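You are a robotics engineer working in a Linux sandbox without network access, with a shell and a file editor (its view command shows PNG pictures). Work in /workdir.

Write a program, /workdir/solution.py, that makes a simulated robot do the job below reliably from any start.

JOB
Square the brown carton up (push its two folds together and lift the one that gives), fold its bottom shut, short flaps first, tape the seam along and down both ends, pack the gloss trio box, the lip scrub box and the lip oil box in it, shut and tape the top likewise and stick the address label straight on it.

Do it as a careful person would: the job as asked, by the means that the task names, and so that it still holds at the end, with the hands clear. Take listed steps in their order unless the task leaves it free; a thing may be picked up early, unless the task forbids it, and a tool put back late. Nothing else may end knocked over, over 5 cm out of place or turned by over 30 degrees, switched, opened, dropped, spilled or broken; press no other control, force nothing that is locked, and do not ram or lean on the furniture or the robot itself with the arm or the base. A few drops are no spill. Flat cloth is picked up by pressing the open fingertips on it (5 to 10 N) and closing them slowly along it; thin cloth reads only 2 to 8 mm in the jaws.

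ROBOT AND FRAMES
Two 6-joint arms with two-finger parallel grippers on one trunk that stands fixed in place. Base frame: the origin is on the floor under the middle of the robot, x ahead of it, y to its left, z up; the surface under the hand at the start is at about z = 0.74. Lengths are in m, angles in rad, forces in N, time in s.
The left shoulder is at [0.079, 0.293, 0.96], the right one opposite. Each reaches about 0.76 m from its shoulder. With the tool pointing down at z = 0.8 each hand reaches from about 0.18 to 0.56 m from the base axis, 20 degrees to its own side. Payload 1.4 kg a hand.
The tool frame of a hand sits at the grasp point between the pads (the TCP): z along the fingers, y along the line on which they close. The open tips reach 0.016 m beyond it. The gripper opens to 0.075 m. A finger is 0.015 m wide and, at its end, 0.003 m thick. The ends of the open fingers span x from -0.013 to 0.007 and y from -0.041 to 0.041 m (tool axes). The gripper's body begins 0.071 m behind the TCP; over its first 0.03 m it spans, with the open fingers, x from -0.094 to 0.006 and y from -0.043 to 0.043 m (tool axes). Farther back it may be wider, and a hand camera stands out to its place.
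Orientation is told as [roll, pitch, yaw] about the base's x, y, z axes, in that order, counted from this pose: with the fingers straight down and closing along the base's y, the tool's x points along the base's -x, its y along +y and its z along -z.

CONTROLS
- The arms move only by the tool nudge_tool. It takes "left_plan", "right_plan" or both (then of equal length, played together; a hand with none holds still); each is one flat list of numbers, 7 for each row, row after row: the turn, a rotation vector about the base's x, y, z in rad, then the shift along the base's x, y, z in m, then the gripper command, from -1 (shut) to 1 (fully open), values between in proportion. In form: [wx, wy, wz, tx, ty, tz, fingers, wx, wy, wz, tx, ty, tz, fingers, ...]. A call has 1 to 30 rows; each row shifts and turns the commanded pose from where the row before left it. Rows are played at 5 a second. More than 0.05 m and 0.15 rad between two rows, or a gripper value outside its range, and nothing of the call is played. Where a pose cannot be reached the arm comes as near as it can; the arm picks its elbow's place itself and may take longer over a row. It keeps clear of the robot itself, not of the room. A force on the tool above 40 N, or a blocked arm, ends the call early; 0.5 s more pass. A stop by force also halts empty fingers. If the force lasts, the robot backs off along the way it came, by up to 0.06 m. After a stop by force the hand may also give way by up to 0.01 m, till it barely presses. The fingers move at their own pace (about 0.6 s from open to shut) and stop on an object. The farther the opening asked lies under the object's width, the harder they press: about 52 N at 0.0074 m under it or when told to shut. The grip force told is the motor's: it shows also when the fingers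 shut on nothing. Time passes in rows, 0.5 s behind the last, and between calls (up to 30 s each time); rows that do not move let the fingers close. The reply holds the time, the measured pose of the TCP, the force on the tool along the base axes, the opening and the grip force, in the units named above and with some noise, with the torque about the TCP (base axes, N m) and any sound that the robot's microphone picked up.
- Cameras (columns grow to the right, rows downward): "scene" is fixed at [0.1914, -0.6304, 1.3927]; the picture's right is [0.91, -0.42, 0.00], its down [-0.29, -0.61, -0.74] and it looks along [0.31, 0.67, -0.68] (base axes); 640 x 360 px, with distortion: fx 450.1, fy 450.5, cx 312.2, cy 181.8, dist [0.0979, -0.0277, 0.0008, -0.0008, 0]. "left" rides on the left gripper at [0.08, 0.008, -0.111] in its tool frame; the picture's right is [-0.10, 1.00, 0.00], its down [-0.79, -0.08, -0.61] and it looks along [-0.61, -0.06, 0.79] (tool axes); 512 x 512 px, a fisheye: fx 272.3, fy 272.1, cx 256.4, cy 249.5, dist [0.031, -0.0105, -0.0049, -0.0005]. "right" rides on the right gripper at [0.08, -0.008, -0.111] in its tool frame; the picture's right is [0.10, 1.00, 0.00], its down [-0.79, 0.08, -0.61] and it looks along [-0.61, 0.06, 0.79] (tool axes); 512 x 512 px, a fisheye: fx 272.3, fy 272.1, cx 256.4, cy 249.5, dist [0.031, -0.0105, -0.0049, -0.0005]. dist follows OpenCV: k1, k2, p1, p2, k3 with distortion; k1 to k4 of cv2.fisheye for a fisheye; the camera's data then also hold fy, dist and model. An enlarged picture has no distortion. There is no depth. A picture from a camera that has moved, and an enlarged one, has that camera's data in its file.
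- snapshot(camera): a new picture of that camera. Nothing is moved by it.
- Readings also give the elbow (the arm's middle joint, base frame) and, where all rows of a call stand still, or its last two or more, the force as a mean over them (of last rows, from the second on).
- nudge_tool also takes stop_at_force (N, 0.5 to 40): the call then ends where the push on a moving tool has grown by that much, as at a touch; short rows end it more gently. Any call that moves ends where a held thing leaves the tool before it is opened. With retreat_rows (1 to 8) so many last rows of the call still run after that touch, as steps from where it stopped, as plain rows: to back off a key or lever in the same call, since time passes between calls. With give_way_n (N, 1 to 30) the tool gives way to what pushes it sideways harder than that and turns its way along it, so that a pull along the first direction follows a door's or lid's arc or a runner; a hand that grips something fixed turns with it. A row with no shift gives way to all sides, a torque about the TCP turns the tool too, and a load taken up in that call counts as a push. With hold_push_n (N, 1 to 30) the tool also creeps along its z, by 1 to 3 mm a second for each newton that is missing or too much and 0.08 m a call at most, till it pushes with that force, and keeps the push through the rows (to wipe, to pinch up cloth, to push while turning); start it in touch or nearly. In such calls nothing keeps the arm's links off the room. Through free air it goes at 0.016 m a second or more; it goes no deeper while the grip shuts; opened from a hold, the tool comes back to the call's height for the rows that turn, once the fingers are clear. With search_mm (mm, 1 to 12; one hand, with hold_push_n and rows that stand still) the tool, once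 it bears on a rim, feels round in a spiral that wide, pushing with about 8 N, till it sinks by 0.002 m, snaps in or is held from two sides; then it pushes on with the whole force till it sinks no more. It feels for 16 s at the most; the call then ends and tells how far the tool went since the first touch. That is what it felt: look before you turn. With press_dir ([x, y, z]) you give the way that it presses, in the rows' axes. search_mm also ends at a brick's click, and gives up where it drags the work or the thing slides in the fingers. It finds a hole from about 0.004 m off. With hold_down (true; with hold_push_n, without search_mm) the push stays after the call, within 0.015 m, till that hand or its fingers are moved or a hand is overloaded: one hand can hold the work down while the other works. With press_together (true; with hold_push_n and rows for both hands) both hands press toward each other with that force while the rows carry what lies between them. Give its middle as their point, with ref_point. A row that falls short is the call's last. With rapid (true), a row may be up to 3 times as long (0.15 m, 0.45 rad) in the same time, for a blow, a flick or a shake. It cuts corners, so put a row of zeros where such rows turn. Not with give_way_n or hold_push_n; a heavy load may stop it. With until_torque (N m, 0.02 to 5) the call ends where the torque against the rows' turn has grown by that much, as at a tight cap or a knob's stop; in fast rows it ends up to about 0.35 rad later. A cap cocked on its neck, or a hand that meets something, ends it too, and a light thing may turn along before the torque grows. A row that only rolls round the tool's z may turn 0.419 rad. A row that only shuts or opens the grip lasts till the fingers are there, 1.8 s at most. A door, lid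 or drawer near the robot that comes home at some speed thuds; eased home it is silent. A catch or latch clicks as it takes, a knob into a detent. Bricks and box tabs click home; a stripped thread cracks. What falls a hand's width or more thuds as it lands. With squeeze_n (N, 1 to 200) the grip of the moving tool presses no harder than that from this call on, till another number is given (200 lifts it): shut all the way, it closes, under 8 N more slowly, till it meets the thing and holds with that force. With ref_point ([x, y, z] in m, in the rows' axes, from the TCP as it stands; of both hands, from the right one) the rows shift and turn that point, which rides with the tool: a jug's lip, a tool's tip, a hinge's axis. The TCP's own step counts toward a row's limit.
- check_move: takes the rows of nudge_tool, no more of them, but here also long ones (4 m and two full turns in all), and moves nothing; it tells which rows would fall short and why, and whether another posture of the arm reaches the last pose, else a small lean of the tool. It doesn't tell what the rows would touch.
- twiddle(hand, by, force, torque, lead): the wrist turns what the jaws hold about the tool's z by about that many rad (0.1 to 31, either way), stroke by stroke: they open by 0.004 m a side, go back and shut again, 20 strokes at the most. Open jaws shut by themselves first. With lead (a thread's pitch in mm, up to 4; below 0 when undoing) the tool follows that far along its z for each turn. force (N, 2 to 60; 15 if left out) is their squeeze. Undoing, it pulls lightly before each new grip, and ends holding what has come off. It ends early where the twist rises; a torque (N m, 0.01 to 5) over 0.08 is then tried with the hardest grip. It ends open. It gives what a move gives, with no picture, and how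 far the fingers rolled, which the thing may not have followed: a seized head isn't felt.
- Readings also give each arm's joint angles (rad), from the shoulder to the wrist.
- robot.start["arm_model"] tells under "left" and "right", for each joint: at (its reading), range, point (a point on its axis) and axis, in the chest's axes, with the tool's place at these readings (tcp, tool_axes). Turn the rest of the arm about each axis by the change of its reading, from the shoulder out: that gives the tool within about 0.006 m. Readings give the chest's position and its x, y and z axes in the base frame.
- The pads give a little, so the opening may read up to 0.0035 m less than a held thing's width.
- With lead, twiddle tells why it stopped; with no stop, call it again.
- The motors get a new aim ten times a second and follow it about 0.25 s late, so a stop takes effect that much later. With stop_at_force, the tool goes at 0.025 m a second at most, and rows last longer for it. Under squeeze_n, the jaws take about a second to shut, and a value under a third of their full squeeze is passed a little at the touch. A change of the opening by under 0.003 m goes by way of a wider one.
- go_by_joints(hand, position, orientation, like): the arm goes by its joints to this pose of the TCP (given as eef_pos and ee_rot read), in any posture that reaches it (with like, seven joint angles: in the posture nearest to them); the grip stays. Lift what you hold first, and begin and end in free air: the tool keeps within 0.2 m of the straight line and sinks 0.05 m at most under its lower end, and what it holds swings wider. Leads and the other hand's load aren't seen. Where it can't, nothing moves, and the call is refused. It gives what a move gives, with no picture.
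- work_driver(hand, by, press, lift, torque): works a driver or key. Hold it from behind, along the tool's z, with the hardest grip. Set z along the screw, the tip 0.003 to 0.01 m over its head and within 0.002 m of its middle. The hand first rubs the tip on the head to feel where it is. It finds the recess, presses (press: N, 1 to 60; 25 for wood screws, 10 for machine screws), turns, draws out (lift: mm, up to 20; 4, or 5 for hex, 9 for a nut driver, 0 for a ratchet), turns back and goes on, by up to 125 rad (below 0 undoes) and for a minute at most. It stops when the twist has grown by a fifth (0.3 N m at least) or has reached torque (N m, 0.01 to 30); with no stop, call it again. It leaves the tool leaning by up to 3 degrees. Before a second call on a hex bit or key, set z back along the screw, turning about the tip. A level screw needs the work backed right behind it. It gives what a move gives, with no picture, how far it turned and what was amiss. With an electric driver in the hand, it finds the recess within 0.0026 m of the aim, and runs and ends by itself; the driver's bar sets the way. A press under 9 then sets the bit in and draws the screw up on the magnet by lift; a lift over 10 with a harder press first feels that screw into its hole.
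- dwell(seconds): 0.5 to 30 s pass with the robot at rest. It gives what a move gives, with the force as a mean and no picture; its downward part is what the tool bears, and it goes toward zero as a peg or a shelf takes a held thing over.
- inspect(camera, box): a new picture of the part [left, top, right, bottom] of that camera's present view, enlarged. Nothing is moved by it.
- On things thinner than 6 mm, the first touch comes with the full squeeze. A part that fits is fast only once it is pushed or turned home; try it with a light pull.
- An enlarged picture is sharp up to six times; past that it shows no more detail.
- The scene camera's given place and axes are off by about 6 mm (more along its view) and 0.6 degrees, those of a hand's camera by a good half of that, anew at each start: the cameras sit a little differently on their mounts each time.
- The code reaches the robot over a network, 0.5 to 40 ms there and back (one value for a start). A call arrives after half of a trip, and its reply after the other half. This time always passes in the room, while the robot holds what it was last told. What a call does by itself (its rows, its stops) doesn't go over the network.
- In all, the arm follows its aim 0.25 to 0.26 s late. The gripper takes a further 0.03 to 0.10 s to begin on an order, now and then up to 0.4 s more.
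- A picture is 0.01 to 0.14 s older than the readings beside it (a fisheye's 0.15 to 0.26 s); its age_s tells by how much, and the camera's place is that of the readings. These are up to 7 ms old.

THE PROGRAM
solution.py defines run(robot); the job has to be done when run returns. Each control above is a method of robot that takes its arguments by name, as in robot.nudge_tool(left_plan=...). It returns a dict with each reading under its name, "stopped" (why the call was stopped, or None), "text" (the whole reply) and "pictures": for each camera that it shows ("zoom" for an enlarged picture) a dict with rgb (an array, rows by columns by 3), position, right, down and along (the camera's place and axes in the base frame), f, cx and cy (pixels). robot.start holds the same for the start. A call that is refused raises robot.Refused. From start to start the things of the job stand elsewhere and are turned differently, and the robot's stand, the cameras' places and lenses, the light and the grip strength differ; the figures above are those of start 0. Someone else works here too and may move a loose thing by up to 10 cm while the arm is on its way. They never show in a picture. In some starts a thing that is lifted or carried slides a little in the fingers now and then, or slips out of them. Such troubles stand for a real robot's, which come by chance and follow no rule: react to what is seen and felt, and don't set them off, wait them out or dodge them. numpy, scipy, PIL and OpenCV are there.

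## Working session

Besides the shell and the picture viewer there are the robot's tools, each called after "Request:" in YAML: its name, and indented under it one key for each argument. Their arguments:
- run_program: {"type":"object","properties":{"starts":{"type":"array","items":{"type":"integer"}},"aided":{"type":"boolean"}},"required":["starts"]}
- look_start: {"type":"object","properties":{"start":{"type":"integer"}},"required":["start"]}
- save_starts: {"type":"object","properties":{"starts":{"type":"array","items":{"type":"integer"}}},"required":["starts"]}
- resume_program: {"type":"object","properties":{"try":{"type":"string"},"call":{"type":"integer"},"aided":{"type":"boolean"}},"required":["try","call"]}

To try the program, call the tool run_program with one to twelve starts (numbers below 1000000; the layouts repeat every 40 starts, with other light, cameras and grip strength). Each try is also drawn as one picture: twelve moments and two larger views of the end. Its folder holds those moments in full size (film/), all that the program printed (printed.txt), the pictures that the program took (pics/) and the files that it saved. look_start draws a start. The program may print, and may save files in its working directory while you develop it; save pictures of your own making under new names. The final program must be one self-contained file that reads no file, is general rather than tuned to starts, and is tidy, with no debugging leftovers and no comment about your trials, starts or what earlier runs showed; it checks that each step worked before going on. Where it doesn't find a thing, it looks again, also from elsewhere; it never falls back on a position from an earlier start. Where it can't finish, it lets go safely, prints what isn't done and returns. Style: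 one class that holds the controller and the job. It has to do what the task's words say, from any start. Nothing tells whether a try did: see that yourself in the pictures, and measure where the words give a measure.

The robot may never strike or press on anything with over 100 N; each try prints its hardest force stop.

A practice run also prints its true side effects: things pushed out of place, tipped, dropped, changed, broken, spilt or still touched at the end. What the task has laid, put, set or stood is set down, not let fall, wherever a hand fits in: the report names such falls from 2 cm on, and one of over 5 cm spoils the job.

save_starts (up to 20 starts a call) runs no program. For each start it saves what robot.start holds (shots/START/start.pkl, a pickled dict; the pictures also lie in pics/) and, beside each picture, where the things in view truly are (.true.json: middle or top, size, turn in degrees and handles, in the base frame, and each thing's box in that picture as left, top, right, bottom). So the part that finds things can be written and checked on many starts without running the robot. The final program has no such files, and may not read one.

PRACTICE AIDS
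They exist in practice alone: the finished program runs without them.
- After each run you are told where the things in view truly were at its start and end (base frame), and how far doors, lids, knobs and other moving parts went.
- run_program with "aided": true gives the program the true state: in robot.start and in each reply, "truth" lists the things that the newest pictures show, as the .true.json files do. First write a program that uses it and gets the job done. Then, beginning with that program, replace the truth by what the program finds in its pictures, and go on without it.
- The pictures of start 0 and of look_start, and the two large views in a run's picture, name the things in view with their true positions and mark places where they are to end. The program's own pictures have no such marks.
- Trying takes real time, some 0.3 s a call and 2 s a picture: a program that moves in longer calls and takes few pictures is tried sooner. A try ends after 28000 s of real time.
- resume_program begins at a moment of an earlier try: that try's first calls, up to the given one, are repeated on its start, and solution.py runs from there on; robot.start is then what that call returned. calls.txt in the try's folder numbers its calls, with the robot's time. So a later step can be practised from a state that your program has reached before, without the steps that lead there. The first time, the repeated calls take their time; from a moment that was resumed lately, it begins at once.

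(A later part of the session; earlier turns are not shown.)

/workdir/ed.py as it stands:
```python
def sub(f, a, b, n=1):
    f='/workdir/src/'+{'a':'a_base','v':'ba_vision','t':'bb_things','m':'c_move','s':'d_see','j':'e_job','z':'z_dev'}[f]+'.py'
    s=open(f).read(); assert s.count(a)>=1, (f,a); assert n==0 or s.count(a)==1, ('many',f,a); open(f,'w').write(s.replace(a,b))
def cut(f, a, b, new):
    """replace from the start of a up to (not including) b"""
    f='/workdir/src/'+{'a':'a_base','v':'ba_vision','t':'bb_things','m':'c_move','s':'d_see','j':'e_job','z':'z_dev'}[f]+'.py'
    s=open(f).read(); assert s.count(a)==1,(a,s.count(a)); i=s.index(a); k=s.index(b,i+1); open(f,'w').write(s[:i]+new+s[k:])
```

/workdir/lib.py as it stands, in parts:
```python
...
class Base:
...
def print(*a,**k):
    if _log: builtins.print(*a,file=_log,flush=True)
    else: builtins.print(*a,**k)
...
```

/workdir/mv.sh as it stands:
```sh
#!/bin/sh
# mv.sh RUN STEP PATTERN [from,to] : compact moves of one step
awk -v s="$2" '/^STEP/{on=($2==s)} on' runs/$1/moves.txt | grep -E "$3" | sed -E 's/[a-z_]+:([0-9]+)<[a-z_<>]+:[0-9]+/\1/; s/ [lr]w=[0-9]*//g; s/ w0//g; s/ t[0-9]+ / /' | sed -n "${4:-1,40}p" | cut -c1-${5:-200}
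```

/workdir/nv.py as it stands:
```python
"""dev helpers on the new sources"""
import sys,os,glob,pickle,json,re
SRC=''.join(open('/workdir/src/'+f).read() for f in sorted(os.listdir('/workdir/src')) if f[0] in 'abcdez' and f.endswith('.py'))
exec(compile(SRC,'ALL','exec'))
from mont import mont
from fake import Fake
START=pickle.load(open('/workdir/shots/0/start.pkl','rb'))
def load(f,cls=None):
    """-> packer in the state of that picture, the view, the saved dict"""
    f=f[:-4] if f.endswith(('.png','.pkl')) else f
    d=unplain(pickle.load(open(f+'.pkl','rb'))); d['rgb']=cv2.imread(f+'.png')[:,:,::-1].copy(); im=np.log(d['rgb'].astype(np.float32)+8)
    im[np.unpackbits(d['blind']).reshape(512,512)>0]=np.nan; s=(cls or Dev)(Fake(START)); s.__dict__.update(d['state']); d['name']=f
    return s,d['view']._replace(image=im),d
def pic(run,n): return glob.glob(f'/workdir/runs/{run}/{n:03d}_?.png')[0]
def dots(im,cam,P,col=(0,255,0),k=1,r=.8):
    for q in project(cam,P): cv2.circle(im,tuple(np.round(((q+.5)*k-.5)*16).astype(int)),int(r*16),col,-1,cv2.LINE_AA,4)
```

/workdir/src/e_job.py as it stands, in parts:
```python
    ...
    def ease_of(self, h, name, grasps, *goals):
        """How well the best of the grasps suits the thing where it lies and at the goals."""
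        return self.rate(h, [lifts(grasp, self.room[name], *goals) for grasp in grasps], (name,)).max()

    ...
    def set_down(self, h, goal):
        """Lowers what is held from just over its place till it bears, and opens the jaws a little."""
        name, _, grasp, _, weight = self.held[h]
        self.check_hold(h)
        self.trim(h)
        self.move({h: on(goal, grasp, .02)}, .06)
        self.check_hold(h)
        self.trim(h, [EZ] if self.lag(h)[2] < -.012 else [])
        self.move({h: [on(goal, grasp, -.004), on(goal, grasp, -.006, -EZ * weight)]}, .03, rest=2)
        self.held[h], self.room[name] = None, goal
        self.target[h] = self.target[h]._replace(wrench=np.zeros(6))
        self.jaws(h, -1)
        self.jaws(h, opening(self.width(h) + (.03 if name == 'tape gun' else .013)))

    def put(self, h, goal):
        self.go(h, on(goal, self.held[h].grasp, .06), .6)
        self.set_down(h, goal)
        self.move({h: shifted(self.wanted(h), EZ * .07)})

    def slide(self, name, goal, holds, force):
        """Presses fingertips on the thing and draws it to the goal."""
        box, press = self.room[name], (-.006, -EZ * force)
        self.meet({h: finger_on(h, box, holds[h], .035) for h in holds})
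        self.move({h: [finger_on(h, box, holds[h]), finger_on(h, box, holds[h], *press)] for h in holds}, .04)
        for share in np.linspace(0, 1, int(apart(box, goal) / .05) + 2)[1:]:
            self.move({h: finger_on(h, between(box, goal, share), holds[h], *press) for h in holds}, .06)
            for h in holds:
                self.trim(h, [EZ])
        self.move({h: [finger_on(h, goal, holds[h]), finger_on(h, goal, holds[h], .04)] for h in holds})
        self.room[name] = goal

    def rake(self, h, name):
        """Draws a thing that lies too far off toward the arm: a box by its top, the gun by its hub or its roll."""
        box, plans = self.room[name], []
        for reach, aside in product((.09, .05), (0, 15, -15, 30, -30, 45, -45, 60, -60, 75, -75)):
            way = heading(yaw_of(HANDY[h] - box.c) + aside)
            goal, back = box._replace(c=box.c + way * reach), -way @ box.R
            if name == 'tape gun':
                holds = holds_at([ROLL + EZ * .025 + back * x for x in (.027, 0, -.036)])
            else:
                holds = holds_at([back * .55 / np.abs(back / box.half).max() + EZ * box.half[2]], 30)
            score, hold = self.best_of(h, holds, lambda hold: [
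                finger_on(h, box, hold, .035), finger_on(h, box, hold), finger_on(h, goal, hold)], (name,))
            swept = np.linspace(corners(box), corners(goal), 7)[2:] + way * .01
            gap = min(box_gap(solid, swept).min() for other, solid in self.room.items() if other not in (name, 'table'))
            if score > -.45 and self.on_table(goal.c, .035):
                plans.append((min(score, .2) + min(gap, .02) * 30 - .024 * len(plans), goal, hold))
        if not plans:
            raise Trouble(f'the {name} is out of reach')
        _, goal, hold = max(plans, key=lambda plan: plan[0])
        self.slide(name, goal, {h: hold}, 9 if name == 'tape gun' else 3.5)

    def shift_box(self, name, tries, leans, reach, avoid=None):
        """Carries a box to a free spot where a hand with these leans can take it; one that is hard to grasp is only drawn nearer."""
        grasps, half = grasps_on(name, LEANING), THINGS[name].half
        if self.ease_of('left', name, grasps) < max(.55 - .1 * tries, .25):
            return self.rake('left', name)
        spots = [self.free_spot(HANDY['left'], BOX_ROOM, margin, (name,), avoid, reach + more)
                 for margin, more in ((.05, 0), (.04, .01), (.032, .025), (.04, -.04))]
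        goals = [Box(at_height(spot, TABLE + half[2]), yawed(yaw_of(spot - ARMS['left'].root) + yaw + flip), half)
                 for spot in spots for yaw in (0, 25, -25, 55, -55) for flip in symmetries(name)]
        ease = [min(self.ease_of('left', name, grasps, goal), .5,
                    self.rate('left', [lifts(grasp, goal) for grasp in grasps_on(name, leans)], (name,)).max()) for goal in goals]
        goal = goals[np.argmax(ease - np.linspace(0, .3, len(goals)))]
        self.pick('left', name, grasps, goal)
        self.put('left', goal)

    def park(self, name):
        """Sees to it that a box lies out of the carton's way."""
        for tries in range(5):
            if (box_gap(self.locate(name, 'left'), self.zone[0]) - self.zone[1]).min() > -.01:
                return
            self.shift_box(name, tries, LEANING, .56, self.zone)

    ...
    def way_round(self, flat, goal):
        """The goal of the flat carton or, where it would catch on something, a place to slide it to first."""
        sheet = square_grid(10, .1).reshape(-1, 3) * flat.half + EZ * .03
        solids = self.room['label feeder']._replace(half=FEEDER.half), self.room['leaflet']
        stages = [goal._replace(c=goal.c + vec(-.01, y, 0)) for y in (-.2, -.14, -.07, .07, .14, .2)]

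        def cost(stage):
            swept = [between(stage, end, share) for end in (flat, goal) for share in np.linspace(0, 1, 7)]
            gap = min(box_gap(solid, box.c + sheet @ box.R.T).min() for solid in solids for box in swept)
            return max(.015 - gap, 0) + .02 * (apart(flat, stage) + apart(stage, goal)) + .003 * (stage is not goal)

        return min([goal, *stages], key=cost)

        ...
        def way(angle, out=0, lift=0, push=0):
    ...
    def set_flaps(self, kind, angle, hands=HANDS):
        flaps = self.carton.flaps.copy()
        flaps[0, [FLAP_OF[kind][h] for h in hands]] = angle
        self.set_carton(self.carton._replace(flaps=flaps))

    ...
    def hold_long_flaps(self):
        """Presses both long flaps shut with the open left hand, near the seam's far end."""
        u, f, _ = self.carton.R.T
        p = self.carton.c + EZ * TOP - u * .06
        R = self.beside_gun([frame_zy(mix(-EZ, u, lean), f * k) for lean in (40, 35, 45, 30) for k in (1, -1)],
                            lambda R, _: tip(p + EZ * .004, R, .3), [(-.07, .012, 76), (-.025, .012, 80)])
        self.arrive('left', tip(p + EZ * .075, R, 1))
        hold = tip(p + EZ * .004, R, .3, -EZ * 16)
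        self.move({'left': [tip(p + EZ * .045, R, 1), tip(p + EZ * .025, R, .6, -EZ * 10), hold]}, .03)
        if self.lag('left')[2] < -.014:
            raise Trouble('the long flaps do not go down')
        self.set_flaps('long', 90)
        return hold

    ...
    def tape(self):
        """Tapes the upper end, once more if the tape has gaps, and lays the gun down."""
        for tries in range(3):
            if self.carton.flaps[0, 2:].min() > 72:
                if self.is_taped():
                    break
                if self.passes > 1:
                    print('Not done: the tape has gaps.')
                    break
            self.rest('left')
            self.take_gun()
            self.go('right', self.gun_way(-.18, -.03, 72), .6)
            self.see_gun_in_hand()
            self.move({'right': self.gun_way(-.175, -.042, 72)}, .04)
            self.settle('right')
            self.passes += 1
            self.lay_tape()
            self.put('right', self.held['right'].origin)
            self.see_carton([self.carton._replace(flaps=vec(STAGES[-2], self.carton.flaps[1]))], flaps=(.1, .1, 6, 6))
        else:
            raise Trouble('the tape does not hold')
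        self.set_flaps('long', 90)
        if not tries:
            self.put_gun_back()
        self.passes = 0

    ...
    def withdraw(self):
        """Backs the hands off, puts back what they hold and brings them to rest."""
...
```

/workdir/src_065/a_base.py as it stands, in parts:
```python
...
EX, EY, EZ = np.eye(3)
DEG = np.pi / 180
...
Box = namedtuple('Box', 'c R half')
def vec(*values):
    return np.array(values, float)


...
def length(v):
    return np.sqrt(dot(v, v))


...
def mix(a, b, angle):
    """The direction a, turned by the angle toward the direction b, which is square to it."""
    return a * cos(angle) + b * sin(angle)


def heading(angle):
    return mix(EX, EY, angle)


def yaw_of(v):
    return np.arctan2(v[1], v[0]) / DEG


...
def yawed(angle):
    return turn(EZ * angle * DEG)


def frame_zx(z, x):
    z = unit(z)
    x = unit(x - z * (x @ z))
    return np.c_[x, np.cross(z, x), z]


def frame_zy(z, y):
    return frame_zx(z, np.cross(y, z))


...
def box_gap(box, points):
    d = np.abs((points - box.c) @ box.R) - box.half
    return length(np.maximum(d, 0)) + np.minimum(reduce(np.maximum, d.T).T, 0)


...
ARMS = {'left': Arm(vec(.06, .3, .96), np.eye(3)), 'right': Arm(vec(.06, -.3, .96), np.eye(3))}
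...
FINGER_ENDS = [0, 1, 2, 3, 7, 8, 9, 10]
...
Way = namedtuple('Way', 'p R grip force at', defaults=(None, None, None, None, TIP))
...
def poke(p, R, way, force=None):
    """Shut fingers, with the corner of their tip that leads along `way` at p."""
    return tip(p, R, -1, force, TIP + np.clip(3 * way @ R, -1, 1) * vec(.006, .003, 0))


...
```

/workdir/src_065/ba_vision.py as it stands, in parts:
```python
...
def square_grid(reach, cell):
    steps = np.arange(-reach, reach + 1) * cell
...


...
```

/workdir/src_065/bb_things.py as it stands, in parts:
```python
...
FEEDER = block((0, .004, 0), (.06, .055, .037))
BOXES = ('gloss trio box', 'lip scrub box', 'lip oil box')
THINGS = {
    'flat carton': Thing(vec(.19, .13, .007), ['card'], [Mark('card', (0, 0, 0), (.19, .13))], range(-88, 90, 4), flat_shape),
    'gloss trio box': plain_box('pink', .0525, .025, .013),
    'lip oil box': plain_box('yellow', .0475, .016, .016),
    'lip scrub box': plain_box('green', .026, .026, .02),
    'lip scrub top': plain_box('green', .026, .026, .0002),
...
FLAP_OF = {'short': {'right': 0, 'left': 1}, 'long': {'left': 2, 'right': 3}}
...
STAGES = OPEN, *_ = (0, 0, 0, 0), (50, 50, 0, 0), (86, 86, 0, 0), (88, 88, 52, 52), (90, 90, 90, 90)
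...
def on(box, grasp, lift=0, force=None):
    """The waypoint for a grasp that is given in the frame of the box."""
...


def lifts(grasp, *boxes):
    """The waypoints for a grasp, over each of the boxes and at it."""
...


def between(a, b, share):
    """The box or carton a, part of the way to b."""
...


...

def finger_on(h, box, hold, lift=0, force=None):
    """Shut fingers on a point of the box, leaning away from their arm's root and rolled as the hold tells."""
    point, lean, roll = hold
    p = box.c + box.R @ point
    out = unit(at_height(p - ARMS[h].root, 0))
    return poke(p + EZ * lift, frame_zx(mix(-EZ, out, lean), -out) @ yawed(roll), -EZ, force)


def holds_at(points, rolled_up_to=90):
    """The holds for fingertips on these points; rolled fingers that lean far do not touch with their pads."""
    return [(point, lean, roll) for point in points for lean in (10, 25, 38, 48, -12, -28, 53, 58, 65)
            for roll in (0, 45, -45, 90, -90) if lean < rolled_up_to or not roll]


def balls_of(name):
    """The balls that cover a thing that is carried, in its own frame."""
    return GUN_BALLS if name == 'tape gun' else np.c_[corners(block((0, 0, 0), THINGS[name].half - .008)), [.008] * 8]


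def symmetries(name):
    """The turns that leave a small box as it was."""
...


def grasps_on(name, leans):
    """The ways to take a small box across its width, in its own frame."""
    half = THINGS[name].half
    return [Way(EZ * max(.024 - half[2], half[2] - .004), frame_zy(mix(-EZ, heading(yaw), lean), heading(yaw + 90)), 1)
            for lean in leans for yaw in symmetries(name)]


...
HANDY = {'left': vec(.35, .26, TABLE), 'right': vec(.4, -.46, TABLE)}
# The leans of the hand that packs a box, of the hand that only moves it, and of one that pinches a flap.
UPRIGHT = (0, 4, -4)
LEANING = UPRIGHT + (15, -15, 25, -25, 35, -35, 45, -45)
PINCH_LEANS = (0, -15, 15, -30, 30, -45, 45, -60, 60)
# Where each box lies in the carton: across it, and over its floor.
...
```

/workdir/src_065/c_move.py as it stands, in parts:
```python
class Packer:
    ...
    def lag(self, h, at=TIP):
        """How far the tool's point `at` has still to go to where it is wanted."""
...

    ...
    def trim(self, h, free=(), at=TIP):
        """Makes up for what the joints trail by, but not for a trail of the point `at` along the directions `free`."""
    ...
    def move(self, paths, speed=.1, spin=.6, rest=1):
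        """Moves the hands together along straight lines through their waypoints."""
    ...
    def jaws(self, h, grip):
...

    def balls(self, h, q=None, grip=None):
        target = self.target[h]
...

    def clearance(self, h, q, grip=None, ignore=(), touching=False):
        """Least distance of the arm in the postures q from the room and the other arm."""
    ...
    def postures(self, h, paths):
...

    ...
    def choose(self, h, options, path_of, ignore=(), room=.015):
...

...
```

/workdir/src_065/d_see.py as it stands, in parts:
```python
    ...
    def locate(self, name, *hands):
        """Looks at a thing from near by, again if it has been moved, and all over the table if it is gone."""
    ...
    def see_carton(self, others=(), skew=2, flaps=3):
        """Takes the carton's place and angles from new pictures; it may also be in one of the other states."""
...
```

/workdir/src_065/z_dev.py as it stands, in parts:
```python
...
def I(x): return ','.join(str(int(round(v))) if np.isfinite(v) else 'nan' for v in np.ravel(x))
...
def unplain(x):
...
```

```bash
cd /workdir; for r in runs/06[2-5]_start*; do awk -v r=${r#runs/} '/^STEP/{on=($2==1||$2==8||$2==9||$2==10)} on && /slide:[0-9]+<rake/ && n<3 {n++; match($0,/l:[^ ]+ lag[^ ]+ F[^ ]+/); a=a " | " substr($0,RSTART+2,RLENGTH-2); if(n==1){match($0,/ q[^ ]+/); q=substr($0,RSTART,RLENGTH)}} on && /meet:[0-9]+<slide/{c++} END{if(n) print r,c,q,a}' $r/moves.txt; done 2>/dev/null | cut -c1-200
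cat > st.py <<'E'
import os,pickle,numpy as np,types
os.makedirs('/tmp/w',exist_ok=True); os.chdir('/tmp/w')
src=''.join(open('/workdir/src/'+f).read() for f in 'a_base.py ba_vision.py bb_things.py c_move.py d_see.py e_job.py'.split())
exec(src,globals()); Base=Packer
exec(open('/workdir/src/z_dev.py').read(),globals())
def load(run,f):
    d=unplain(pickle.load(open(f'/workdir/runs/{run}/{f}.pkl','rb'))); s=Base.__new__(Base); s.__dict__.update(d['state']); s.rng=np.random.default_rng(0); return s,d
E
cat > t70.py <<'E'
from st import *
s,d=load('065_start489','step9'); n='lip scrub box'
print(s.room[n], [THINGS[b].half for b in BOXES])
for l in (35,45,55,62,70): print(l, s.ease_of('left',n,grasps_on(n,(l,-l))))
s,d=load('065_start487','step10'); n='lip oil box'
s.room[n]=Box(vec(.426,.383,.756),yawed(3),s.room[n].half)
for l in (0,15,35,45): print(l, s.ease_of('left',n,grasps_on(n,(l,-l))))
q=s.postures('left',[lifts(g,s.room[n]) for g in grasps_on(n,(0,))])
print(q[0]/DEG,q[1]/DEG)
for k,b in s.room.items():
    c,r=s.balls('left',q[0],1); g=(box_gap(b,c)-r).min(-1)
    if g.min()<.03: print(k,b.c,yaw_of(b.R[:,0]),b.half,g)
print(s.table_top)
E
python3 t70.py
```

```text
062_start419 1  q-6,69,45,59,91,-85  | 596,201,778 lag8,0,10 F6,0,8 | 554,211,781 lag6,0,7 F9,-1,1 | 509,223,781 lag7,-2,7 F7,-1,1
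062_start421 1  q0,70,47,27,90,0  | 682,297,777 lag5,-1,5 F-4,-1,7 | 641,291,778 lag1,1,4 F9,1,0 | 594,287,778 lag2,0,4 F8,1,1
062_start423 43  q-37,54,72,47,89,85  | 485,45,778 lag5,-4,10 F-1,0,4 | 446,65,780 lag4,-2,8 F7,-3,-1 | 402,91,781 lag9,-6,8 F6,-2,-2
062_start424 1  q-29,69,47,41,89,86  | 608,43,782 lag4,-4,6 F-4,1,6 | 568,52,784 lag0,-3,4 F8,-4,1 | 521,58,784 lag3,0,4 F7,-2,0
063_start403 1  q-48,-21,157,17,91,-1  | 188,144,833 lag-6,4,-49 F1,-1,0 | 188,144,832 lag32,30,-48 F2,-1,0 | 187,144,832 lag70,56,-48 F2,-1,0
063_start434 1  q-23,82,20,42,90,0  | 646,49,788 lag4,-1,3 F-1,0,11 | 619,60,790 lag-11,5,0 F10,-3,2 | 568,81,790 lag-3,0,0 F8,-1,3
063_start439 1  q-10,67,46,43,90,0  | 617,203,783 lag5,0,0 F0,1,7 | 582,211,785 lag-5,1,-2 F8,-1,1 | 536,221,785 lag-3,1,-2 F6,-2,1
064_start443 2  q-52,44,106,61,90,1  | 191,123,785 lag3,-2,-2 F1,-1,9 | 191,163,784 lag-1,3,-1 F3,-5,4 | 186,211,784 lag0,0,-1 F2,-4,3
064_start449 19  q-17,74,50,11,93,-87  | 697,48,780 lag5,-3,7 F1,0,4 | 677,92,768 lag13,-5,20 F6,-2,-2 | 659,135,754 lag20,-5,34 F8,-2,-5
064_start451 1  q-30,68,46,44,90,0  | 545,20,782 lag6,-4,1 F3,-1,12 | 524,47,784 lag-3,5,-2 F7,-5,0 | 495,85,784 lag-2,1,-1 F7,-4,1
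065_start484 2  q-26,69,48,39,88,86  | 621,73,783 lag-1,2,-1 F2,-2,6 | 593,102,784 lag-3,6,-2 F8,-4,2 | 564,140,783 lag-3,2,-1 F6,-4,1
065_start487 10  q-25,53,72,46,90,42  | 496,121,783 lag2,0,-1 F0,0,8 | 464,127,784 lag-9,7,-2 F7,-3,1 | 415,145,784 lag-3,0,-2 F6,-2,1
065_start489 12  q-22,76,41,11,90,0  | 696,45,782 lag2,-1,7 F-5,1,7 | 673,91,767 lag14,-5,22 F7,-2,-2 | 657,135,758 lag19,-5,31 F9,-3,-2
065_start508 1  q-21,8,150,15,91,-79  | 258,175,776 lag8,-5,0 F-1,-1,7 | 290,205,775 lag10,2,1 F-4,-2,4 | 304,210,823 lag-5,-3,-1 F-1,0,-4
Box(c=array([0.7021, 0.0496, 0.76  ]), R=array([[-0.9961,  0.0885,  0.    ],
       [-0.0885, -0.9961,  0.    ],
       [ 0.    ,  0.    ,  1.    ]]), half=array([0.026, 0.026, 0.02 ])) [array([0.0525, 0.025 , 0.013 ]), array([0.026, 0.026, 0.02 ]), array([0.0475, 0.016 , 0.016 ])]
35 -1.701524532850831
45 -0.8105715439424916
55 -0.04176313089540475
62 -1.4050121408167695
70 -1.4339501041948677
0 -1.4326680621180508
15 -1.3866815220675375
35 -1.3142174962046498
45 -1.2756601933909737
[[[  12.1517   38.7201   85.0269   57.0172   89.3004    8.945 ]
  [  12.2682   45.5091   90.6702   44.5835   89.2988    9.0615]]

 [[  14.4951   21.3858  112.0098   47.3394   89.2697 -168.7117]
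  [  14.6483   30.5453  117.5393   32.6484   89.2677 -168.5585]]] [[ 30.9828  43.4165]
 [-50.7117 -50.5585]]
table [0.6  0.   0.64] 0.0 [1.  2.  0.1] [[0.082 0.012]
 [0.082 0.012]]
side wall [0.8945 0.6233 0.74  ] 0.0 [1.  0.2 1. ] [[-0.0215 -0.0215]
 [-0.0188 -0.0188]]
lip oil box [0.426 0.383 0.756] 3.0 [0.0475 0.016  0.016 ] [[0.0548 0.0165]
 [0.0548 0.0165]]
Box(c=array([ 0.5945, -0.1767,  0.74  ]), R=array([[1., 0., 0.],
       [0., 1., 0.],
       [0., 0., 1.]]), half=array([0.36, 0.6 , 0.  ]))
```

View /workdir/runs/065_start487/film.png

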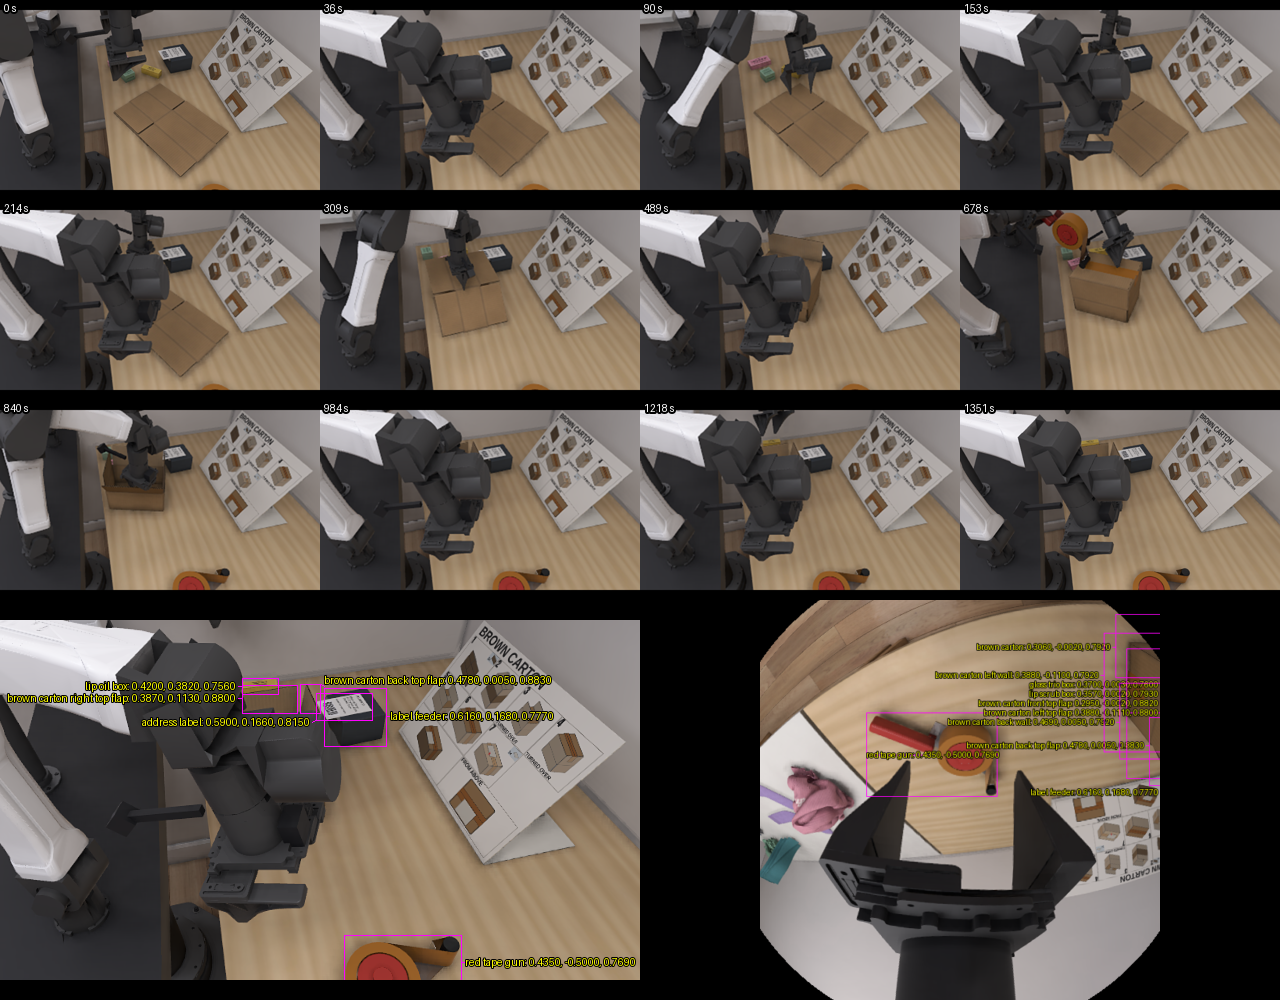

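```bash
cd /workdir; python3 - <<'E'
from ed import *
cut('t','def finger_on','def balls_of','''def finger_on(h, box, hold, lift=0, force=None):
    """Shut fingers on a point of the box, leaning away from their arm's root, swung aside and rolled as the hold tells."""
    swing, point, lean, roll = hold
    p = box.c + box.R @ point
    out = heading(yaw_of(p - ARMS[h].root) + swing)
    return poke(p + EZ * lift, frame_zx(mix(-EZ, out, lean), -out) @ yawed(roll), -EZ, force)


def holds_at(points, leans=(10, 25, 38, 48, -12, -28, 53, 58, 65), rolls=(0, 45, -45, 90, -90), swings=(0,)):
    return list(product(swings, points, leans, rolls))


''')
sub('t','''    return [Way(EZ * max(.024 - half[2], half[2] - .004), frame_zy(mix(-EZ, heading(yaw), lean), heading(yaw + 90)), 1)
            for lean in leans for yaw in symmetries(name)]''','''    return [Way(EZ * max(.024 - half[2], half[2] - .004) if lean < 50 else EZ * (.022 - half[2]) - heading(yaw) * half[0] * .4,
                frame_zy(mix(-EZ, heading(yaw), lean), heading(yaw + 90)), 1) for lean in leans for yaw in symmetries(name)]''')
sub('t','''# The leans of the hand that packs a box, of the hand that only moves it, and of one that pinches a flap.''','''# The leans of a hand that packs a box, that only moves it, that takes it from far off, and that pinches a flap.''')
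sub('t','''PINCH_LEANS = (''','''STRETCHED = (55, 62, 70)
PINCH_LEANS = (''')
sub('j','''                holds = holds_at([back * .55 / np.abs(back / box.half).max() + EZ * box.half[2]], 30)
''','''                top, edge = EZ * box.half[2], back / np.abs(back / box.half).max()
                holds = (holds_at([top + edge * .55], (10, 25, 38, -12, -28), swings=(0, 35, -35))
                         + holds_at([top + edge + back * .014], (48, 55, 65), (0,)))
''')
sub('j','''"""Draws a thing that lies too far off toward the arm: a box by its top, the gun by its hub or its roll."""''','''"""Draws a thing toward the arm: a box by its top or its far edge, the gun by its hub or its roll."""''')
sub('j','''        grasps, half = grasps_on(name, LEANING), THINGS[name].half
''','''        grasps, half = grasps_on(name, STRETCHED if self.is_far(name) else LEANING), THINGS[name].half
''')
sub('j','''    def shift_box(self''','''    def is_far(self, name):
        return length((self.room[name].c - ARMS['left'].root)[:2]) > .63

    def shift_box(self''')
sub('j','''        """Sees to it that a box lies out of the carton's way."""
        for tries in range(5):
            if (box_gap(self.locate(name, 'left'), self.zone[0]) - self.zone[1]).min() > -.01:
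                return
''','''        """Sees to it that a box lies out of the carton's way and within reach."""
        for tries in range(5):
            if (box_gap(self.locate(name, 'left'), self.zone[0]) - self.zone[1]).min() > -.01 and not self.is_far(name):
                return
''')
# slide gives up when blocked
sub('j','''            self.move({h: finger_on(h, between(box, goal, share), holds[h], *press) for h in holds}, .06)
            for h in holds:
                self.trim(h, [EZ])
        self.move({h: [finger_on(h, goal, holds[h]), finger_on(h, goal, holds[h], .04)] for h in holds})
        self.room[name] = goal
''','''            self.room[name] = between(box, goal, share)
            self.move({h: finger_on(h, self.room[name], holds[h], *press) for h in holds}, .06)
            if max(length(self.lag(h)[:2]) for h in holds) > .035:
                break
            for h in holds:
                self.trim(h, [EZ])
        self.move({h: [finger_on(h, self.room[name], holds[h], lift) for lift in (0, .04)] for h in holds})
''')
sub('j','''        stages = [goal._replace(c=goal.c + vec(-.01, y, 0)) for y in (-.2, -.14, -.07, .07, .14, .2)]
''','''        stages = [goal._replace(c=goal.c + vec(x, y, 0)) for x in (-.01, -.035, -.06) for y in (-.2, -.14, -.07, 0, .07, .14, .2)]
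''')
sub('j','''            gap = min(box_gap(solid, box.c + sheet @ box.R.T).min() for solid in solids for box in swept)
            return max(.015 - gap, 0) + .02''','''            lacks = [max(.015 - min(box_gap(solid, box.c + sheet @ box.R.T).min() for solid in solids), 0) for box in swept]
            return max(lacks) + np.mean(lacks) + .02''')
# set down without stored push
sub('j','''        self.target[h] = self.target[h]._replace(wrench=np.zeros(6))
        self.jaws(h, -1)
''','''        self.target[h] = self.target[h]._replace(wrench=np.zeros(6))
        self.move({h: on(goal, grasp, np.clip(-.009 - self.lag(h)[2], -.006, .004))}, rest=4)
''')
sub('j','''            self.put('right', self.held['right'].origin)
            self.see_carton([self.carton._replace(flaps=vec(STAGES[-2]''','''            try:
                self.put('right', self.held['right'].origin)
            except Trouble:
                self.withdraw()
            self.see_carton([self.carton._replace(flaps=vec(STAGES[-2]''')
sub('j','''        self.set_flaps('long', 90)
        if not tries:''','''        for kind in FLAP_OF:
            self.set_flaps(kind, 90)
        if not tries:''')
E
grep -n "^FEEDER\|^LABEL\|label feeder'\|^FLAP_OF\|^STAGES" src/bb_things.py | cut -c1-220; grep -n "def on(" -A8 src/*.py | cut -d- -f3-; grep -n "def lifts" -A6 src/*.py | cut -d- -f3-
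cat > t70.py <<'E'
from st import *
def show(s):
    s.pick=lambda h,n,g,*goals: print('  pick',n,[ (I(x.c*1000),round(yaw_of(x.R[:,0]))) for x in goals], round(s.ease_of(h,n,g,*goals),2), I(s.postures(h,[lifts(s.choose(h,g,lambda gr: lifts(gr,s.room[n],*goals),(n,)),s.room[n],*goals)])[0][0,1::2]/DEG))
    s.put=lambda *a:None
    s.slide=lambda n,goal,holds,f: print('  slide',n,I(goal.c*1000),holds, I(s.postures('left',[[finger_on('left',b,holds['left']) for b in (s.room[n],goal)]])[0]/DEG))
for run,n,c,y in (('065_start489','lip scrub box',(.702,.05),-85),('065_start486','lip oil box',(.681,.019),-43)):
    s,d=load(run,'step2'); show(s)
    s.room[n]=Box(vec(*c,s.room[n].c[2]),yawed(y),s.room[n].half)
    print(run,[(l, round(s.ease_of('left',n,grasps_on(n,(l,))),2)) for l in (55,62,70)])
    s.shift_box(n,0,LEANING,.56,s.zone); s.rake('left',n)
    flat,goal=s.room['flat carton'],s.spots['squaring']
    for flat in (flat,flat._replace(c=vec(.357,-.245,flat.c[2]),R=yawed(-124))):
        st=s.way_round(flat,goal); sheet = square_grid(10, .1).reshape(-1, 3) * flat.half + EZ * .03
        print(I(flat.c*1000),I(st.c*1000),I(goal.c*1000))
        for so in s.room['label feeder']._replace(half=FEEDER.half), s.room['leaflet']:
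            print('   ',I([1000*box_gap(so,b.c+sheet@b.R.T).min() for b in [between(a,e,t) for a,e in ((flat,st),(st,goal)) for t in np.linspace(0,1,7)]]))
s,d=load('065_start487','step10'); n='lip oil box'; show(s)
for c,y in (((.426,.383),3),((.426,.4),3),((.33,.39),20),((.56,.39),0),((.5,.37),90)):
    s.room[n]=Box(vec(*c,.756),yawed(y),s.room[n].half); s.shift_box(n,0,UPRIGHT,.43)
E
time python3 t70.py
```

```text
52:LABEL = block((0, -.026, .0375), (.038, .057, .0002))
53:FEEDER = block((0, .004, 0), (.06, .055, .037))
64:    'label feeder': Thing(vec(.06, .085, .038), ['white', 'black'],
78:FLAP_OF = {'short': {'right': 0, 'left': 1}, 'long': {'left': 2, 'right': 3}}
80:STAGES = OPEN, *_ = (0, 0, 0, 0), (50, 50, 0, 0), (86, 86, 0, 0), (88, 88, 52, 52), (90, 90, 90, 90)
src/bb_things.py:134:def on(box, grasp, lift=0, force=None):
    """The waypoint for a grasp that is given in the frame of the box."""
    return Way(box.c + box.R @ grasp.p + EZ * lift, box.R @ grasp.R, grasp.grip, force)


def lifts(grasp, *boxes):
    """The waypoints for a grasp, over each of the boxes and at it."""
    return [on(box, grasp, lift) for box in boxes for lift in (.07, 0)]

src/bb_things.py:139:def lifts(grasp, *boxes):
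    """The waypoints for a grasp, over each of the boxes and at it."""
    return [on(box, grasp, lift) for box in boxes for lift in (.07, 0)]


def between(a, b, share):
    """The box or carton a, part of the way to b."""
065_start489 [(55, np.float64(-0.19)), (62, np.float64(-1.38)), (70, np.float64(-1.41))]
  slide lip scrub box 680,137,760 {'left': (0, array([0.0143, 0.0023, 0.02  ]), 38, -90)} -18,87,14,41,92,-87,-11,64,61,17,93,-86
  slide lip scrub box 680,137,760 {'left': (0, array([0.0143, 0.0023, 0.02  ]), 38, -90)} -18,87,14,41,92,-87,-11,64,61,17,93,-86
372,-276,747 400,-160,747 400,-160,747
    14,22,29,32,34,33,30,30,30,30,30,30,30,30
    29,33,38,43,49,55,62,62,62,62,62,62,62,62
357,-245,747 400,-160,747 400,-160,747
    1,4,17,28,33,34,30,30,30,30,30,30,30,30
    90,81,74,68,64,62,62,62,62,62,62,62,62,62
065_start486 [(55, np.float64(-0.74)), (62, np.float64(-1.38)), (70, np.float64(-2.72))]
  slide lip oil box 690,108,756 {'left': (0, array([ 0.0066, -0.0088,  0.016 ]), 38, -90)} -21,80,32,31,93,-87,-13,69,53,20,93,-87
  slide lip oil box 690,108,756 {'left': (0, array([ 0.0066, -0.0088,  0.016 ]), 38, -90)} -21,80,32,31,93,-87,-13,69,53,20,93,-87
329,-284,747 330,-240,747 390,-170,747
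    68,60,42,17,44,73,93,93,82,73,63,52,43,33
    76,107,103,79,65,56,53,53,55,56,58,60,61,63
357,-245,747 390,-170,747 390,-170,747
    -8,3,15,27,32,35,33,33,33,33,33,33,33,33
    81,74,69,65,62,62,63,63,63,63,63,63,63,63
  slide lip oil box 379,306,756 {'left': (35, array([0.0061, 0.0088, 0.016 ]), 38, 45)} 2,27,125,1,63,5,-12,19,139,-3,62,2
  slide lip oil box 383,321,756 {'left': (35, array([0.0054, 0.0088, 0.016 ]), 38, 45)} 5,28,124,1,63,5,-9,19,138,-3,62,3
  slide lip oil box 344,301,756 {'left': (35, array([0.0018, 0.0088, 0.016 ]), 38, 90)} -3,17,149,-7,58,38,-22,17,150,-7,58,38
  slide lip oil box 483,343,756 {'left': (35, array([0.0142, 0.0088, 0.016 ]), 38, 45)} 2,51,82,19,64,8,-4,36,109,7,64,7
  pick lip oil box [('350,260,756', -133)] 0.69 -7,59,80,47,55,81,9,54,92,63,110,-33
real	0m4.920s
user	0m5.022s
sys	0m0.048s
```

```bash
cd /workdir; sed -n 116,200p src/a_base.py | grep -v "^$" | cut -c1-170; cat > t71.py <<'E'
from st import *
for run,n,c,y in (('065_start489','lip scrub box',(.702,.05),-85),('065_start486','lip oil box',(.681,.019),-43)):
    s,d=load(run,'step2')
    s.room[n]=Box(vec(*c,s.room[n].c[2]),yawed(y),s.room[n].half)
    for l in (45,50,55,62,70):
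        P=[lifts(g,s.room[n]) for g in grasps_on(n,(l,))]
        q,m=s.postures('left',P); i=m.min(1).argmax(); c,r=s.balls('left',q[i],1); r[FINGER_ENDS]=-1
        print(l,I(q[i]/DEG),I(m[i]/DEG),{k:(I((box_gap(b,c)-r).min(-1)*1000),(box_gap(b,c)-r)[1].argmin()) for k,b in s.room.items() if (box_gap(b,c)-r).min()<.015 and k!=n}, I(1000*s.clearance('left',q[i],1,(n,),True)))
E
python3 t71.py
```

```text
ARMS = {'left': Arm(vec(.06, .3, .96), np.eye(3)), 'right': Arm(vec(.06, -.3, .96), np.eye(3))}
SHOULDER, UPPER_ARM, FOREARM, WRIST, HAND, HAND_OFFSET, ELBOW_BEND = .02, .264, .2523, .0739, .1664, .044, 13.76 * DEG
LIMITS = np.array([[-140, 140], [-88, 118], [14, 175], [-88, 88], [2, 178], [-118, 118]]) * DEG
STIFFNESS = vec(80, 80, 80, 10, 10, 10)
FRICTION = vec(.42, 1.05, 1, 1.15, .9, .78) * DEG
TIP = vec(0, 0, .016)
LENS = vec(.08, 0, -.111)
FINGER_BALLS = np.array([[0, .002, .011, .005], [-.005, .003, -.003, .008], [-.002, .005, -.02, .008],
                         [-.022, .005, -.022, .009], [-.006, .01, -.042, .012], [-.024, .01, -.042, .012],
                         [-.045, .01, -.045, .012]])
PALM_BALLS = np.array([[x, y, -.072, .018] for x in (-.079, -.044, -.009) for y in (-.028, 0, .028)]
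                      + [[-.044, 0, z, .032] for z in (-.11, -.14, -.17)]
                      + [[.035, 0, -.11, .02], [.085, 0, -.12, .024]])
FINGER_ENDS = [0, 1, 2, 3, 7, 8, 9, 10]
# A waypoint: pose of the TCP, grip command, and the force that the tool is to exert at its point `at`.
Way = namedtuple('Way', 'p R grip force at', defaults=(None, None, None, None, TIP))
# A joint target: angles, the side on which each joint's friction lies, the wrench to exert, grip command.
Target = namedtuple('Target', 'q side wrench grip')
# What a hand holds: its name, where it lay, the grasp in its frame, the balls that cover it in the tool's frame, its weight.
Load = namedtuple('Load', 'name origin grasp balls weight')
def forward(arm, q):
    """Position and axes of the TCP, and a point on and the direction of each joint's axis."""
    q1, q2, q3, q4, q5, q6 = np.moveaxis(np.asarray(q, float), -1, 0)[..., None]
    ahead, left, high = arm.R.T
    out, side = np.cos(q1) * ahead + np.sin(q1) * left, np.cos(q1) * left - np.sin(q1) * ahead
    def lean(angle):
        return np.cos(angle) * high + np.sin(angle) * out
    shoulder = arm.root + SHOULDER * out
    elbow = shoulder + UPPER_ARM * lean(q2)
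    wrist = elbow + FOREARM * lean(q2 + q3 - ELBOW_BEND)
    link, up = lean(q2 + q3 + q4), lean(q2 + q3 + q4 - np.pi / 2)
    knuckle = wrist + WRIST * link
    z, across = link * np.sin(q5) + side * np.cos(q5), side * np.sin(q5) - link * np.cos(q5)
    x, y = across * np.sin(q6) - up * np.cos(q6), across * np.cos(q6) + up * np.sin(q6)
    return (knuckle + HAND * z + HAND_OFFSET * x, np.stack([x, y, z], -1),
            np.stack([arm.root + 0 * out, shoulder, elbow, wrist, knuckle, knuckle], -2),
            np.stack([high + 0 * out, side, side, side, -up, z], -2))
def inverse(arm, p, R):
    """Joint angles for a pose, and their least distance from a limit (below 0: out of reach)."""
    x, y, z = np.moveaxis(arm.R.T @ R, -1, 0)
    knuckle = (p - arm.root) @ arm.R - HAND * z - HAND_OFFSET * x
    q1 = np.arctan2(knuckle[..., 1], knuckle[..., 0])
    c, s = np.cos(q1)[..., None], np.sin(q1)[..., None]
    out, side = c * EX + s * EY, c * EY - s * EX
    link = np.arctan2(-z[..., 2], dot(z, out)) + np.pi / 2
    r, t = dot(knuckle, out) - SHOULDER - WRIST * np.sin(link), knuckle[..., 2] - WRIST * np.cos(link)
    stretch = (r * r + t * t - UPPER_ARM ** 2 - FOREARM ** 2) / (2 * UPPER_ARM * FOREARM)
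    bend = np.arccos(np.clip(stretch, -1, 1))
    q2 = np.arctan2(r, t) - np.arctan2(FOREARM * np.sin(bend), UPPER_ARM + FOREARM * np.cos(bend))
    q3 = bend + ELBOW_BEND
    up = np.sin(link)[..., None] * EZ - np.cos(link)[..., None] * out
    q = np.stack([q1, q2, q3, link - q2 - q3, np.arccos(np.clip(dot(z, side), -1, 1)),
                  np.arctan2(dot(y, up), -dot(x, up))], -1)
    return q, np.minimum(q - LIMITS[:, 0], LIMITS[:, 1] - q).min(-1) - np.maximum(stretch - 1, 0)
def jacobian(arm, q):
    p, _, points, axes = forward(arm, q)
    return np.vstack([np.cross(axes, p - points).T, axes.T])
def arm_balls(arm, q, grip, held=None):
    """Centres and radii of the balls that cover the hand, the arm and what is held."""
    p, R, points, axes = forward(arm, q)
    finger = FINGER_BALLS + vec(0, .01875 * (grip + 1), 0, 0)
    local = np.vstack([finger, finger * vec(1, -1, 1, 1), PALM_BALLS] + ([] if held is None else [held]))
    t = np.linspace(.2, 1, 5)[:, None]
    centres = [p[..., None, :] + local[:, :3] @ np.swapaxes(R, -1, -2), points[..., 4:5, :] - .06 * axes[..., 4:5, :]]
    centres += [points[..., i:i + 1, :] * (1 - t) + points[..., i + 1:i + 2, :] * t for i in (2, 1)]
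    return np.concatenate(centres, -2), np.r_[local[:, 3], .04, [.042] * 5, [.05] * 5]
def opening(width):
    """The grip command that opens the jaws this wide."""
    return min(width / .0375 - 1, 1)
def tip(p, R, grip=None, force=None, at=TIP):
45 -25,80,14,45,69,-22,-25,87,14,38,69,-22 -16,-13 {} 33,26
50 -26,82,14,38,67,-21,-26,90,14,30,67,-21 -3,-1 {'table': ('79,10', np.int64(27))} 31,10
55 -26,73,36,20,64,-19,-26,80,38,11,64,-19 22,24 {'table': ('67,-3', np.int64(27))} 39,-3
62 -27,67,53,2,62,-16,-27,76,52,-6,62,-16 39,38 {'table': ('49,-21', np.int64(27))} 44,-21
70 -28,65,64,-16,59,-12,-28,75,61,-23,59,-12 50,43 {'table': ('29,-41', np.int64(27))} 29,-41
45 -21,82,14,42,106,15,-22,89,14,34,106,15 -8,-6 {'lip scrub box': ('58,1', np.int64(27))} 33,1
50 -20,68,44,20,108,14,-20,75,47,10,108,14 30,33 {'table': ('80,10', np.int64(27)), 'lip scrub box': ('41,-11', np.int64(27))} 41,-11
55 -20,64,56,7,109,13,-20,72,57,-2,109,13 42,43 {'table': ('67,-3', np.int64(27)), 'lip scrub box': ('29,-11', np.int64(27))} 29,-11
62 -19,61,67,-8,111,11,-19,70,67,-16,111,11 53,48 {'table': ('49,-21', np.int64(27)), 'lip scrub box': ('12,-10', np.int64(27))} 12,-21
70 -19,60,76,-25,113,8,-19,71,73,-32,113,8 58,47 {'table': ('29,-41', np.int64(27)), 'lip scrub box': ('-2,1', np.int64(27))} -2,-41
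```

```bash
cd /workdir; python3 - <<'E'
from ed import *
sub('t','''Way(EZ * max(.024 - half[2], half[2] - .004) if lean < 50 else EZ * (.022 - half[2]) - heading(yaw) * half[0] * .4,''','''Way(EZ * max(.024 - half[2], half[2] - .004) - heading(yaw) * half[0] * .4 * (lean in STRETCHED),''')
sub('t','STRETCHED = (55, 62, 70)','STRETCHED = (55, 53, 50, 47)')
sub('j','''        """Sees to it that a box lies out of the carton's way and within reach."""
        for tries in range(5):
            if (box_gap(self.locate(name, 'left'), self.zone[0]) - self.zone[1]).min() > -.01 and not self.is_far(name):
                return
''','''        """Sees to it that a box lies out of the carton's way, and brings a far one nearer while the way to it is free."""
        for tries in range(5):
            clear = (box_gap(self.locate(name, 'left'), self.zone[0]) - self.zone[1]).min() > -.01
            if clear and not (self.is_far(name) and self.ease_of('left', name, grasps_on(name, STRETCHED)) > .55):
                return
''')
E
cat >> t70.py <<'E'
print('fetch time')
s,d=load('065_start489','step9'); show(s); s.shift_box('lip scrub box',0,UPRIGHT,.43)
s,d=load('065_start489','step10'); show(s); n='lip oil box'; s.room[n]=Box(vec(.681,.019,.756),yawed(-43),s.room[n].half); s.shift_box(n,0,UPRIGHT,.43)
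E
python3 t70.py | grep -v "^   \|^3"
```

```text
065_start489 [(55, np.float64(0.75)), (62, np.float64(-0.45)), (70, np.float64(-1.44))]
  pick lip scrub box [('520,180,760', -105)] 0.75 -26,78,38,12,64,-19,-15,35,130,-41,90,0
  slide lip scrub box 680,137,760 {'left': (0, array([0.0143, 0.0023, 0.02  ]), 38, -90)} -18,87,14,41,92,-87,-11,64,61,17,93,-86
065_start486 [(55, np.float64(-0.74)), (62, np.float64(-0.98)), (70, np.float64(-2.32))]
  slide lip oil box 690,108,756 {'left': (0, array([ 0.0066, -0.0088,  0.016 ]), 38, -90)} -21,80,32,31,93,-87,-13,69,53,20,93,-87
  slide lip oil box 690,108,756 {'left': (0, array([ 0.0066, -0.0088,  0.016 ]), 38, -90)} -21,80,32,31,93,-87,-13,69,53,20,93,-87
  slide lip oil box 379,306,756 {'left': (35, array([0.0061, 0.0088, 0.016 ]), 38, 45)} 2,27,125,1,63,5,-12,19,139,-3,62,2
  slide lip oil box 383,321,756 {'left': (35, array([0.0054, 0.0088, 0.016 ]), 38, 45)} 5,28,124,1,63,5,-9,19,138,-3,62,3
  slide lip oil box 344,301,756 {'left': (35, array([0.0018, 0.0088, 0.016 ]), 38, 90)} -3,17,149,-7,58,38,-22,17,150,-7,58,38
  slide lip oil box 483,343,756 {'left': (35, array([0.0142, 0.0088, 0.016 ]), 38, 45)} 2,51,82,19,64,8,-4,36,109,7,64,7
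  pick lip oil box [('350,260,756', -133)] 0.69 -7,59,80,47,55,81,9,54,92,63,110,-33
fetch time
  slide lip scrub box 680,137,760 {'left': (0, array([-0.0023,  0.0143,  0.02  ]), 38, -90)} -18,87,14,41,92,-87,-11,64,60,17,93,-86
  pick lip oil box [('510,210,756', -11)] 0.82 -21,77,38,20,106,16,-11,33,130,-30,90,0
```

```bash
cd /workdir; python3 te.py 065_start488 065_start505 065_start481 065_start490 2>&1 | tail -3; ./mv.sh 065_start508 2 "squeeze" 1,8 150;  ./mv.sh 065_start488 2 "squeeze" 1,8 150
```

```text
232 1597 l:369,15,749 lag7,-1,-1 F-3,16,9 off65/14 q-32,47,97,25,112,-31 r:348,-375,754 lag5,-9,0 F-5,-10,2 off64/16 q-18,30,122,35,69,-105 bw=178
233 1597 l:369,15,750 lag7,0,-1 F1,15,6 off71/16 q-32,47,97,25,112,-31 r:359,-367,816 lag-6,-4,-3 F-1,-15,0 off65/14 q-14,19,121,43,73,-99 bw=178
234 1597 l:370,13,751 lag6,2,-3 F0,22,4 off113/25 q-32,47,97,24,112,-31 r:359,-365,817 lag-6,-7,-4 F-1,-22,1 off98/22 q-13,19,120,43,73,-99 bw=178
235 1597 l:371,17,752 lag5,-2,-3 F2,12,-1 off81/19 q-30,47,98,23,114,-31 r:367,-354,862 lag-13,10,-5 F-1,-18,2 off75/17 q-8,12,117,49,79,-93 bw=178
236 1597 l:370,15,751 lag6,0,-3 F-7,23,0 off106/20 q-32,48,95,28,111,-31 r:364,-354,858 lag-10,10,-1 F-4,-18,5 off92/24 q-9,13,117,50,76,-95 bw=178
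275 1597 l:338,15,750 lag9,-2,-1 F-3,17,10 off69/16 q-34,42,108,17,110,-37 r:348,-377,753 lag5,-10,0 F-3,-10,3 off68/17 q-18,31,121,37,70,-109 bw=178
276 1597 l:339,14,750 lag9,-2,-1 F-2,17,7 off76/17 q-34,42,107,17,110,-37 r:357,-359,821 lag-4,-15,-8 F0,-14,3 off57/13 q-13,18,120,45,72,-103 bw=153
277 1597 l:340,12,751 lag7,0,-2 F-2,24,6 off122/27 q-34,42,108,17,111,-38 r:357,-356,822 lag-4,-18,-9 F0,-19,6 off90/21 q-13,18,120,46,71,-103 bw=152
137 1597 l:361,-23,753 lag8,-4,-1 F-1,18,9 off75/17 q-37,47,97,21,109,-42 r:387,-414,757 lag2,-11,-2 F-4,-11,4 off74/18 q-22,39,104,47,71,-111 bw=178
138 1597 l:362,-23,753 lag8,-4,-2 F-2,18,6 off83/18 q-37,47,97,21,109,-42 r:392,-407,817 lag-3,-5,-1 F0,-15,0 off75/16 q-18,28,106,51,74,-107 bw=178
139 1597 l:363,-24,754 lag7,-2,-3 F-2,25,7 off133/29 q-37,47,97,21,109,-42 r:392,-405,818 lag-3,-8,-3 F0,-21,2 off113/24 q-18,28,105,52,74,-107 bw=178
177 1597 l:381,-22,752 lag9,0,-2 F-1,18,9 off67/14 q-35,52,88,27,112,-34 r:368,-413,759 lag-2,-7,-4 F-3,-12,4 off70/17 q-23,35,112,41,70,-104 bw=178
178 1597 l:381,-22,753 lag8,0,-2 F-2,18,8 off73/16 q-35,52,88,27,112,-34 r:375,-399,822 lag-8,-9,-6 F0,-12,0 off63/13 q-18,24,112,47,73,-99 bw=155
179 1597 l:382,-25,754 lag8,3,-3 F-1,24,6 off119/26 q-35,52,88,27,112,-34 r:375,-394,828 lag-9,-14,-12 F-2,-19,5 off95/22 q-18,23,111,49,73,-99 bw=153
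180 1597 l:384,-23,755 lag6,2,-4 F6,10,-1 off93/19 q-35,52,89,25,114,-34 r:376,-366,872 lag-8,-16,-14 F-1,-12,8 off51/11 q-12,16,109,55,74,-92 bw=133
181 1597 l:384,-20,753 lag6,0,-3 F5,5,-1 off54/12 q-33,51,91,22,116,-34 r:376,-362,877 lag-8,-10,-8 F-1,-7,1 off29/5 q-9,15,109,55,77,-90 bw=130
```

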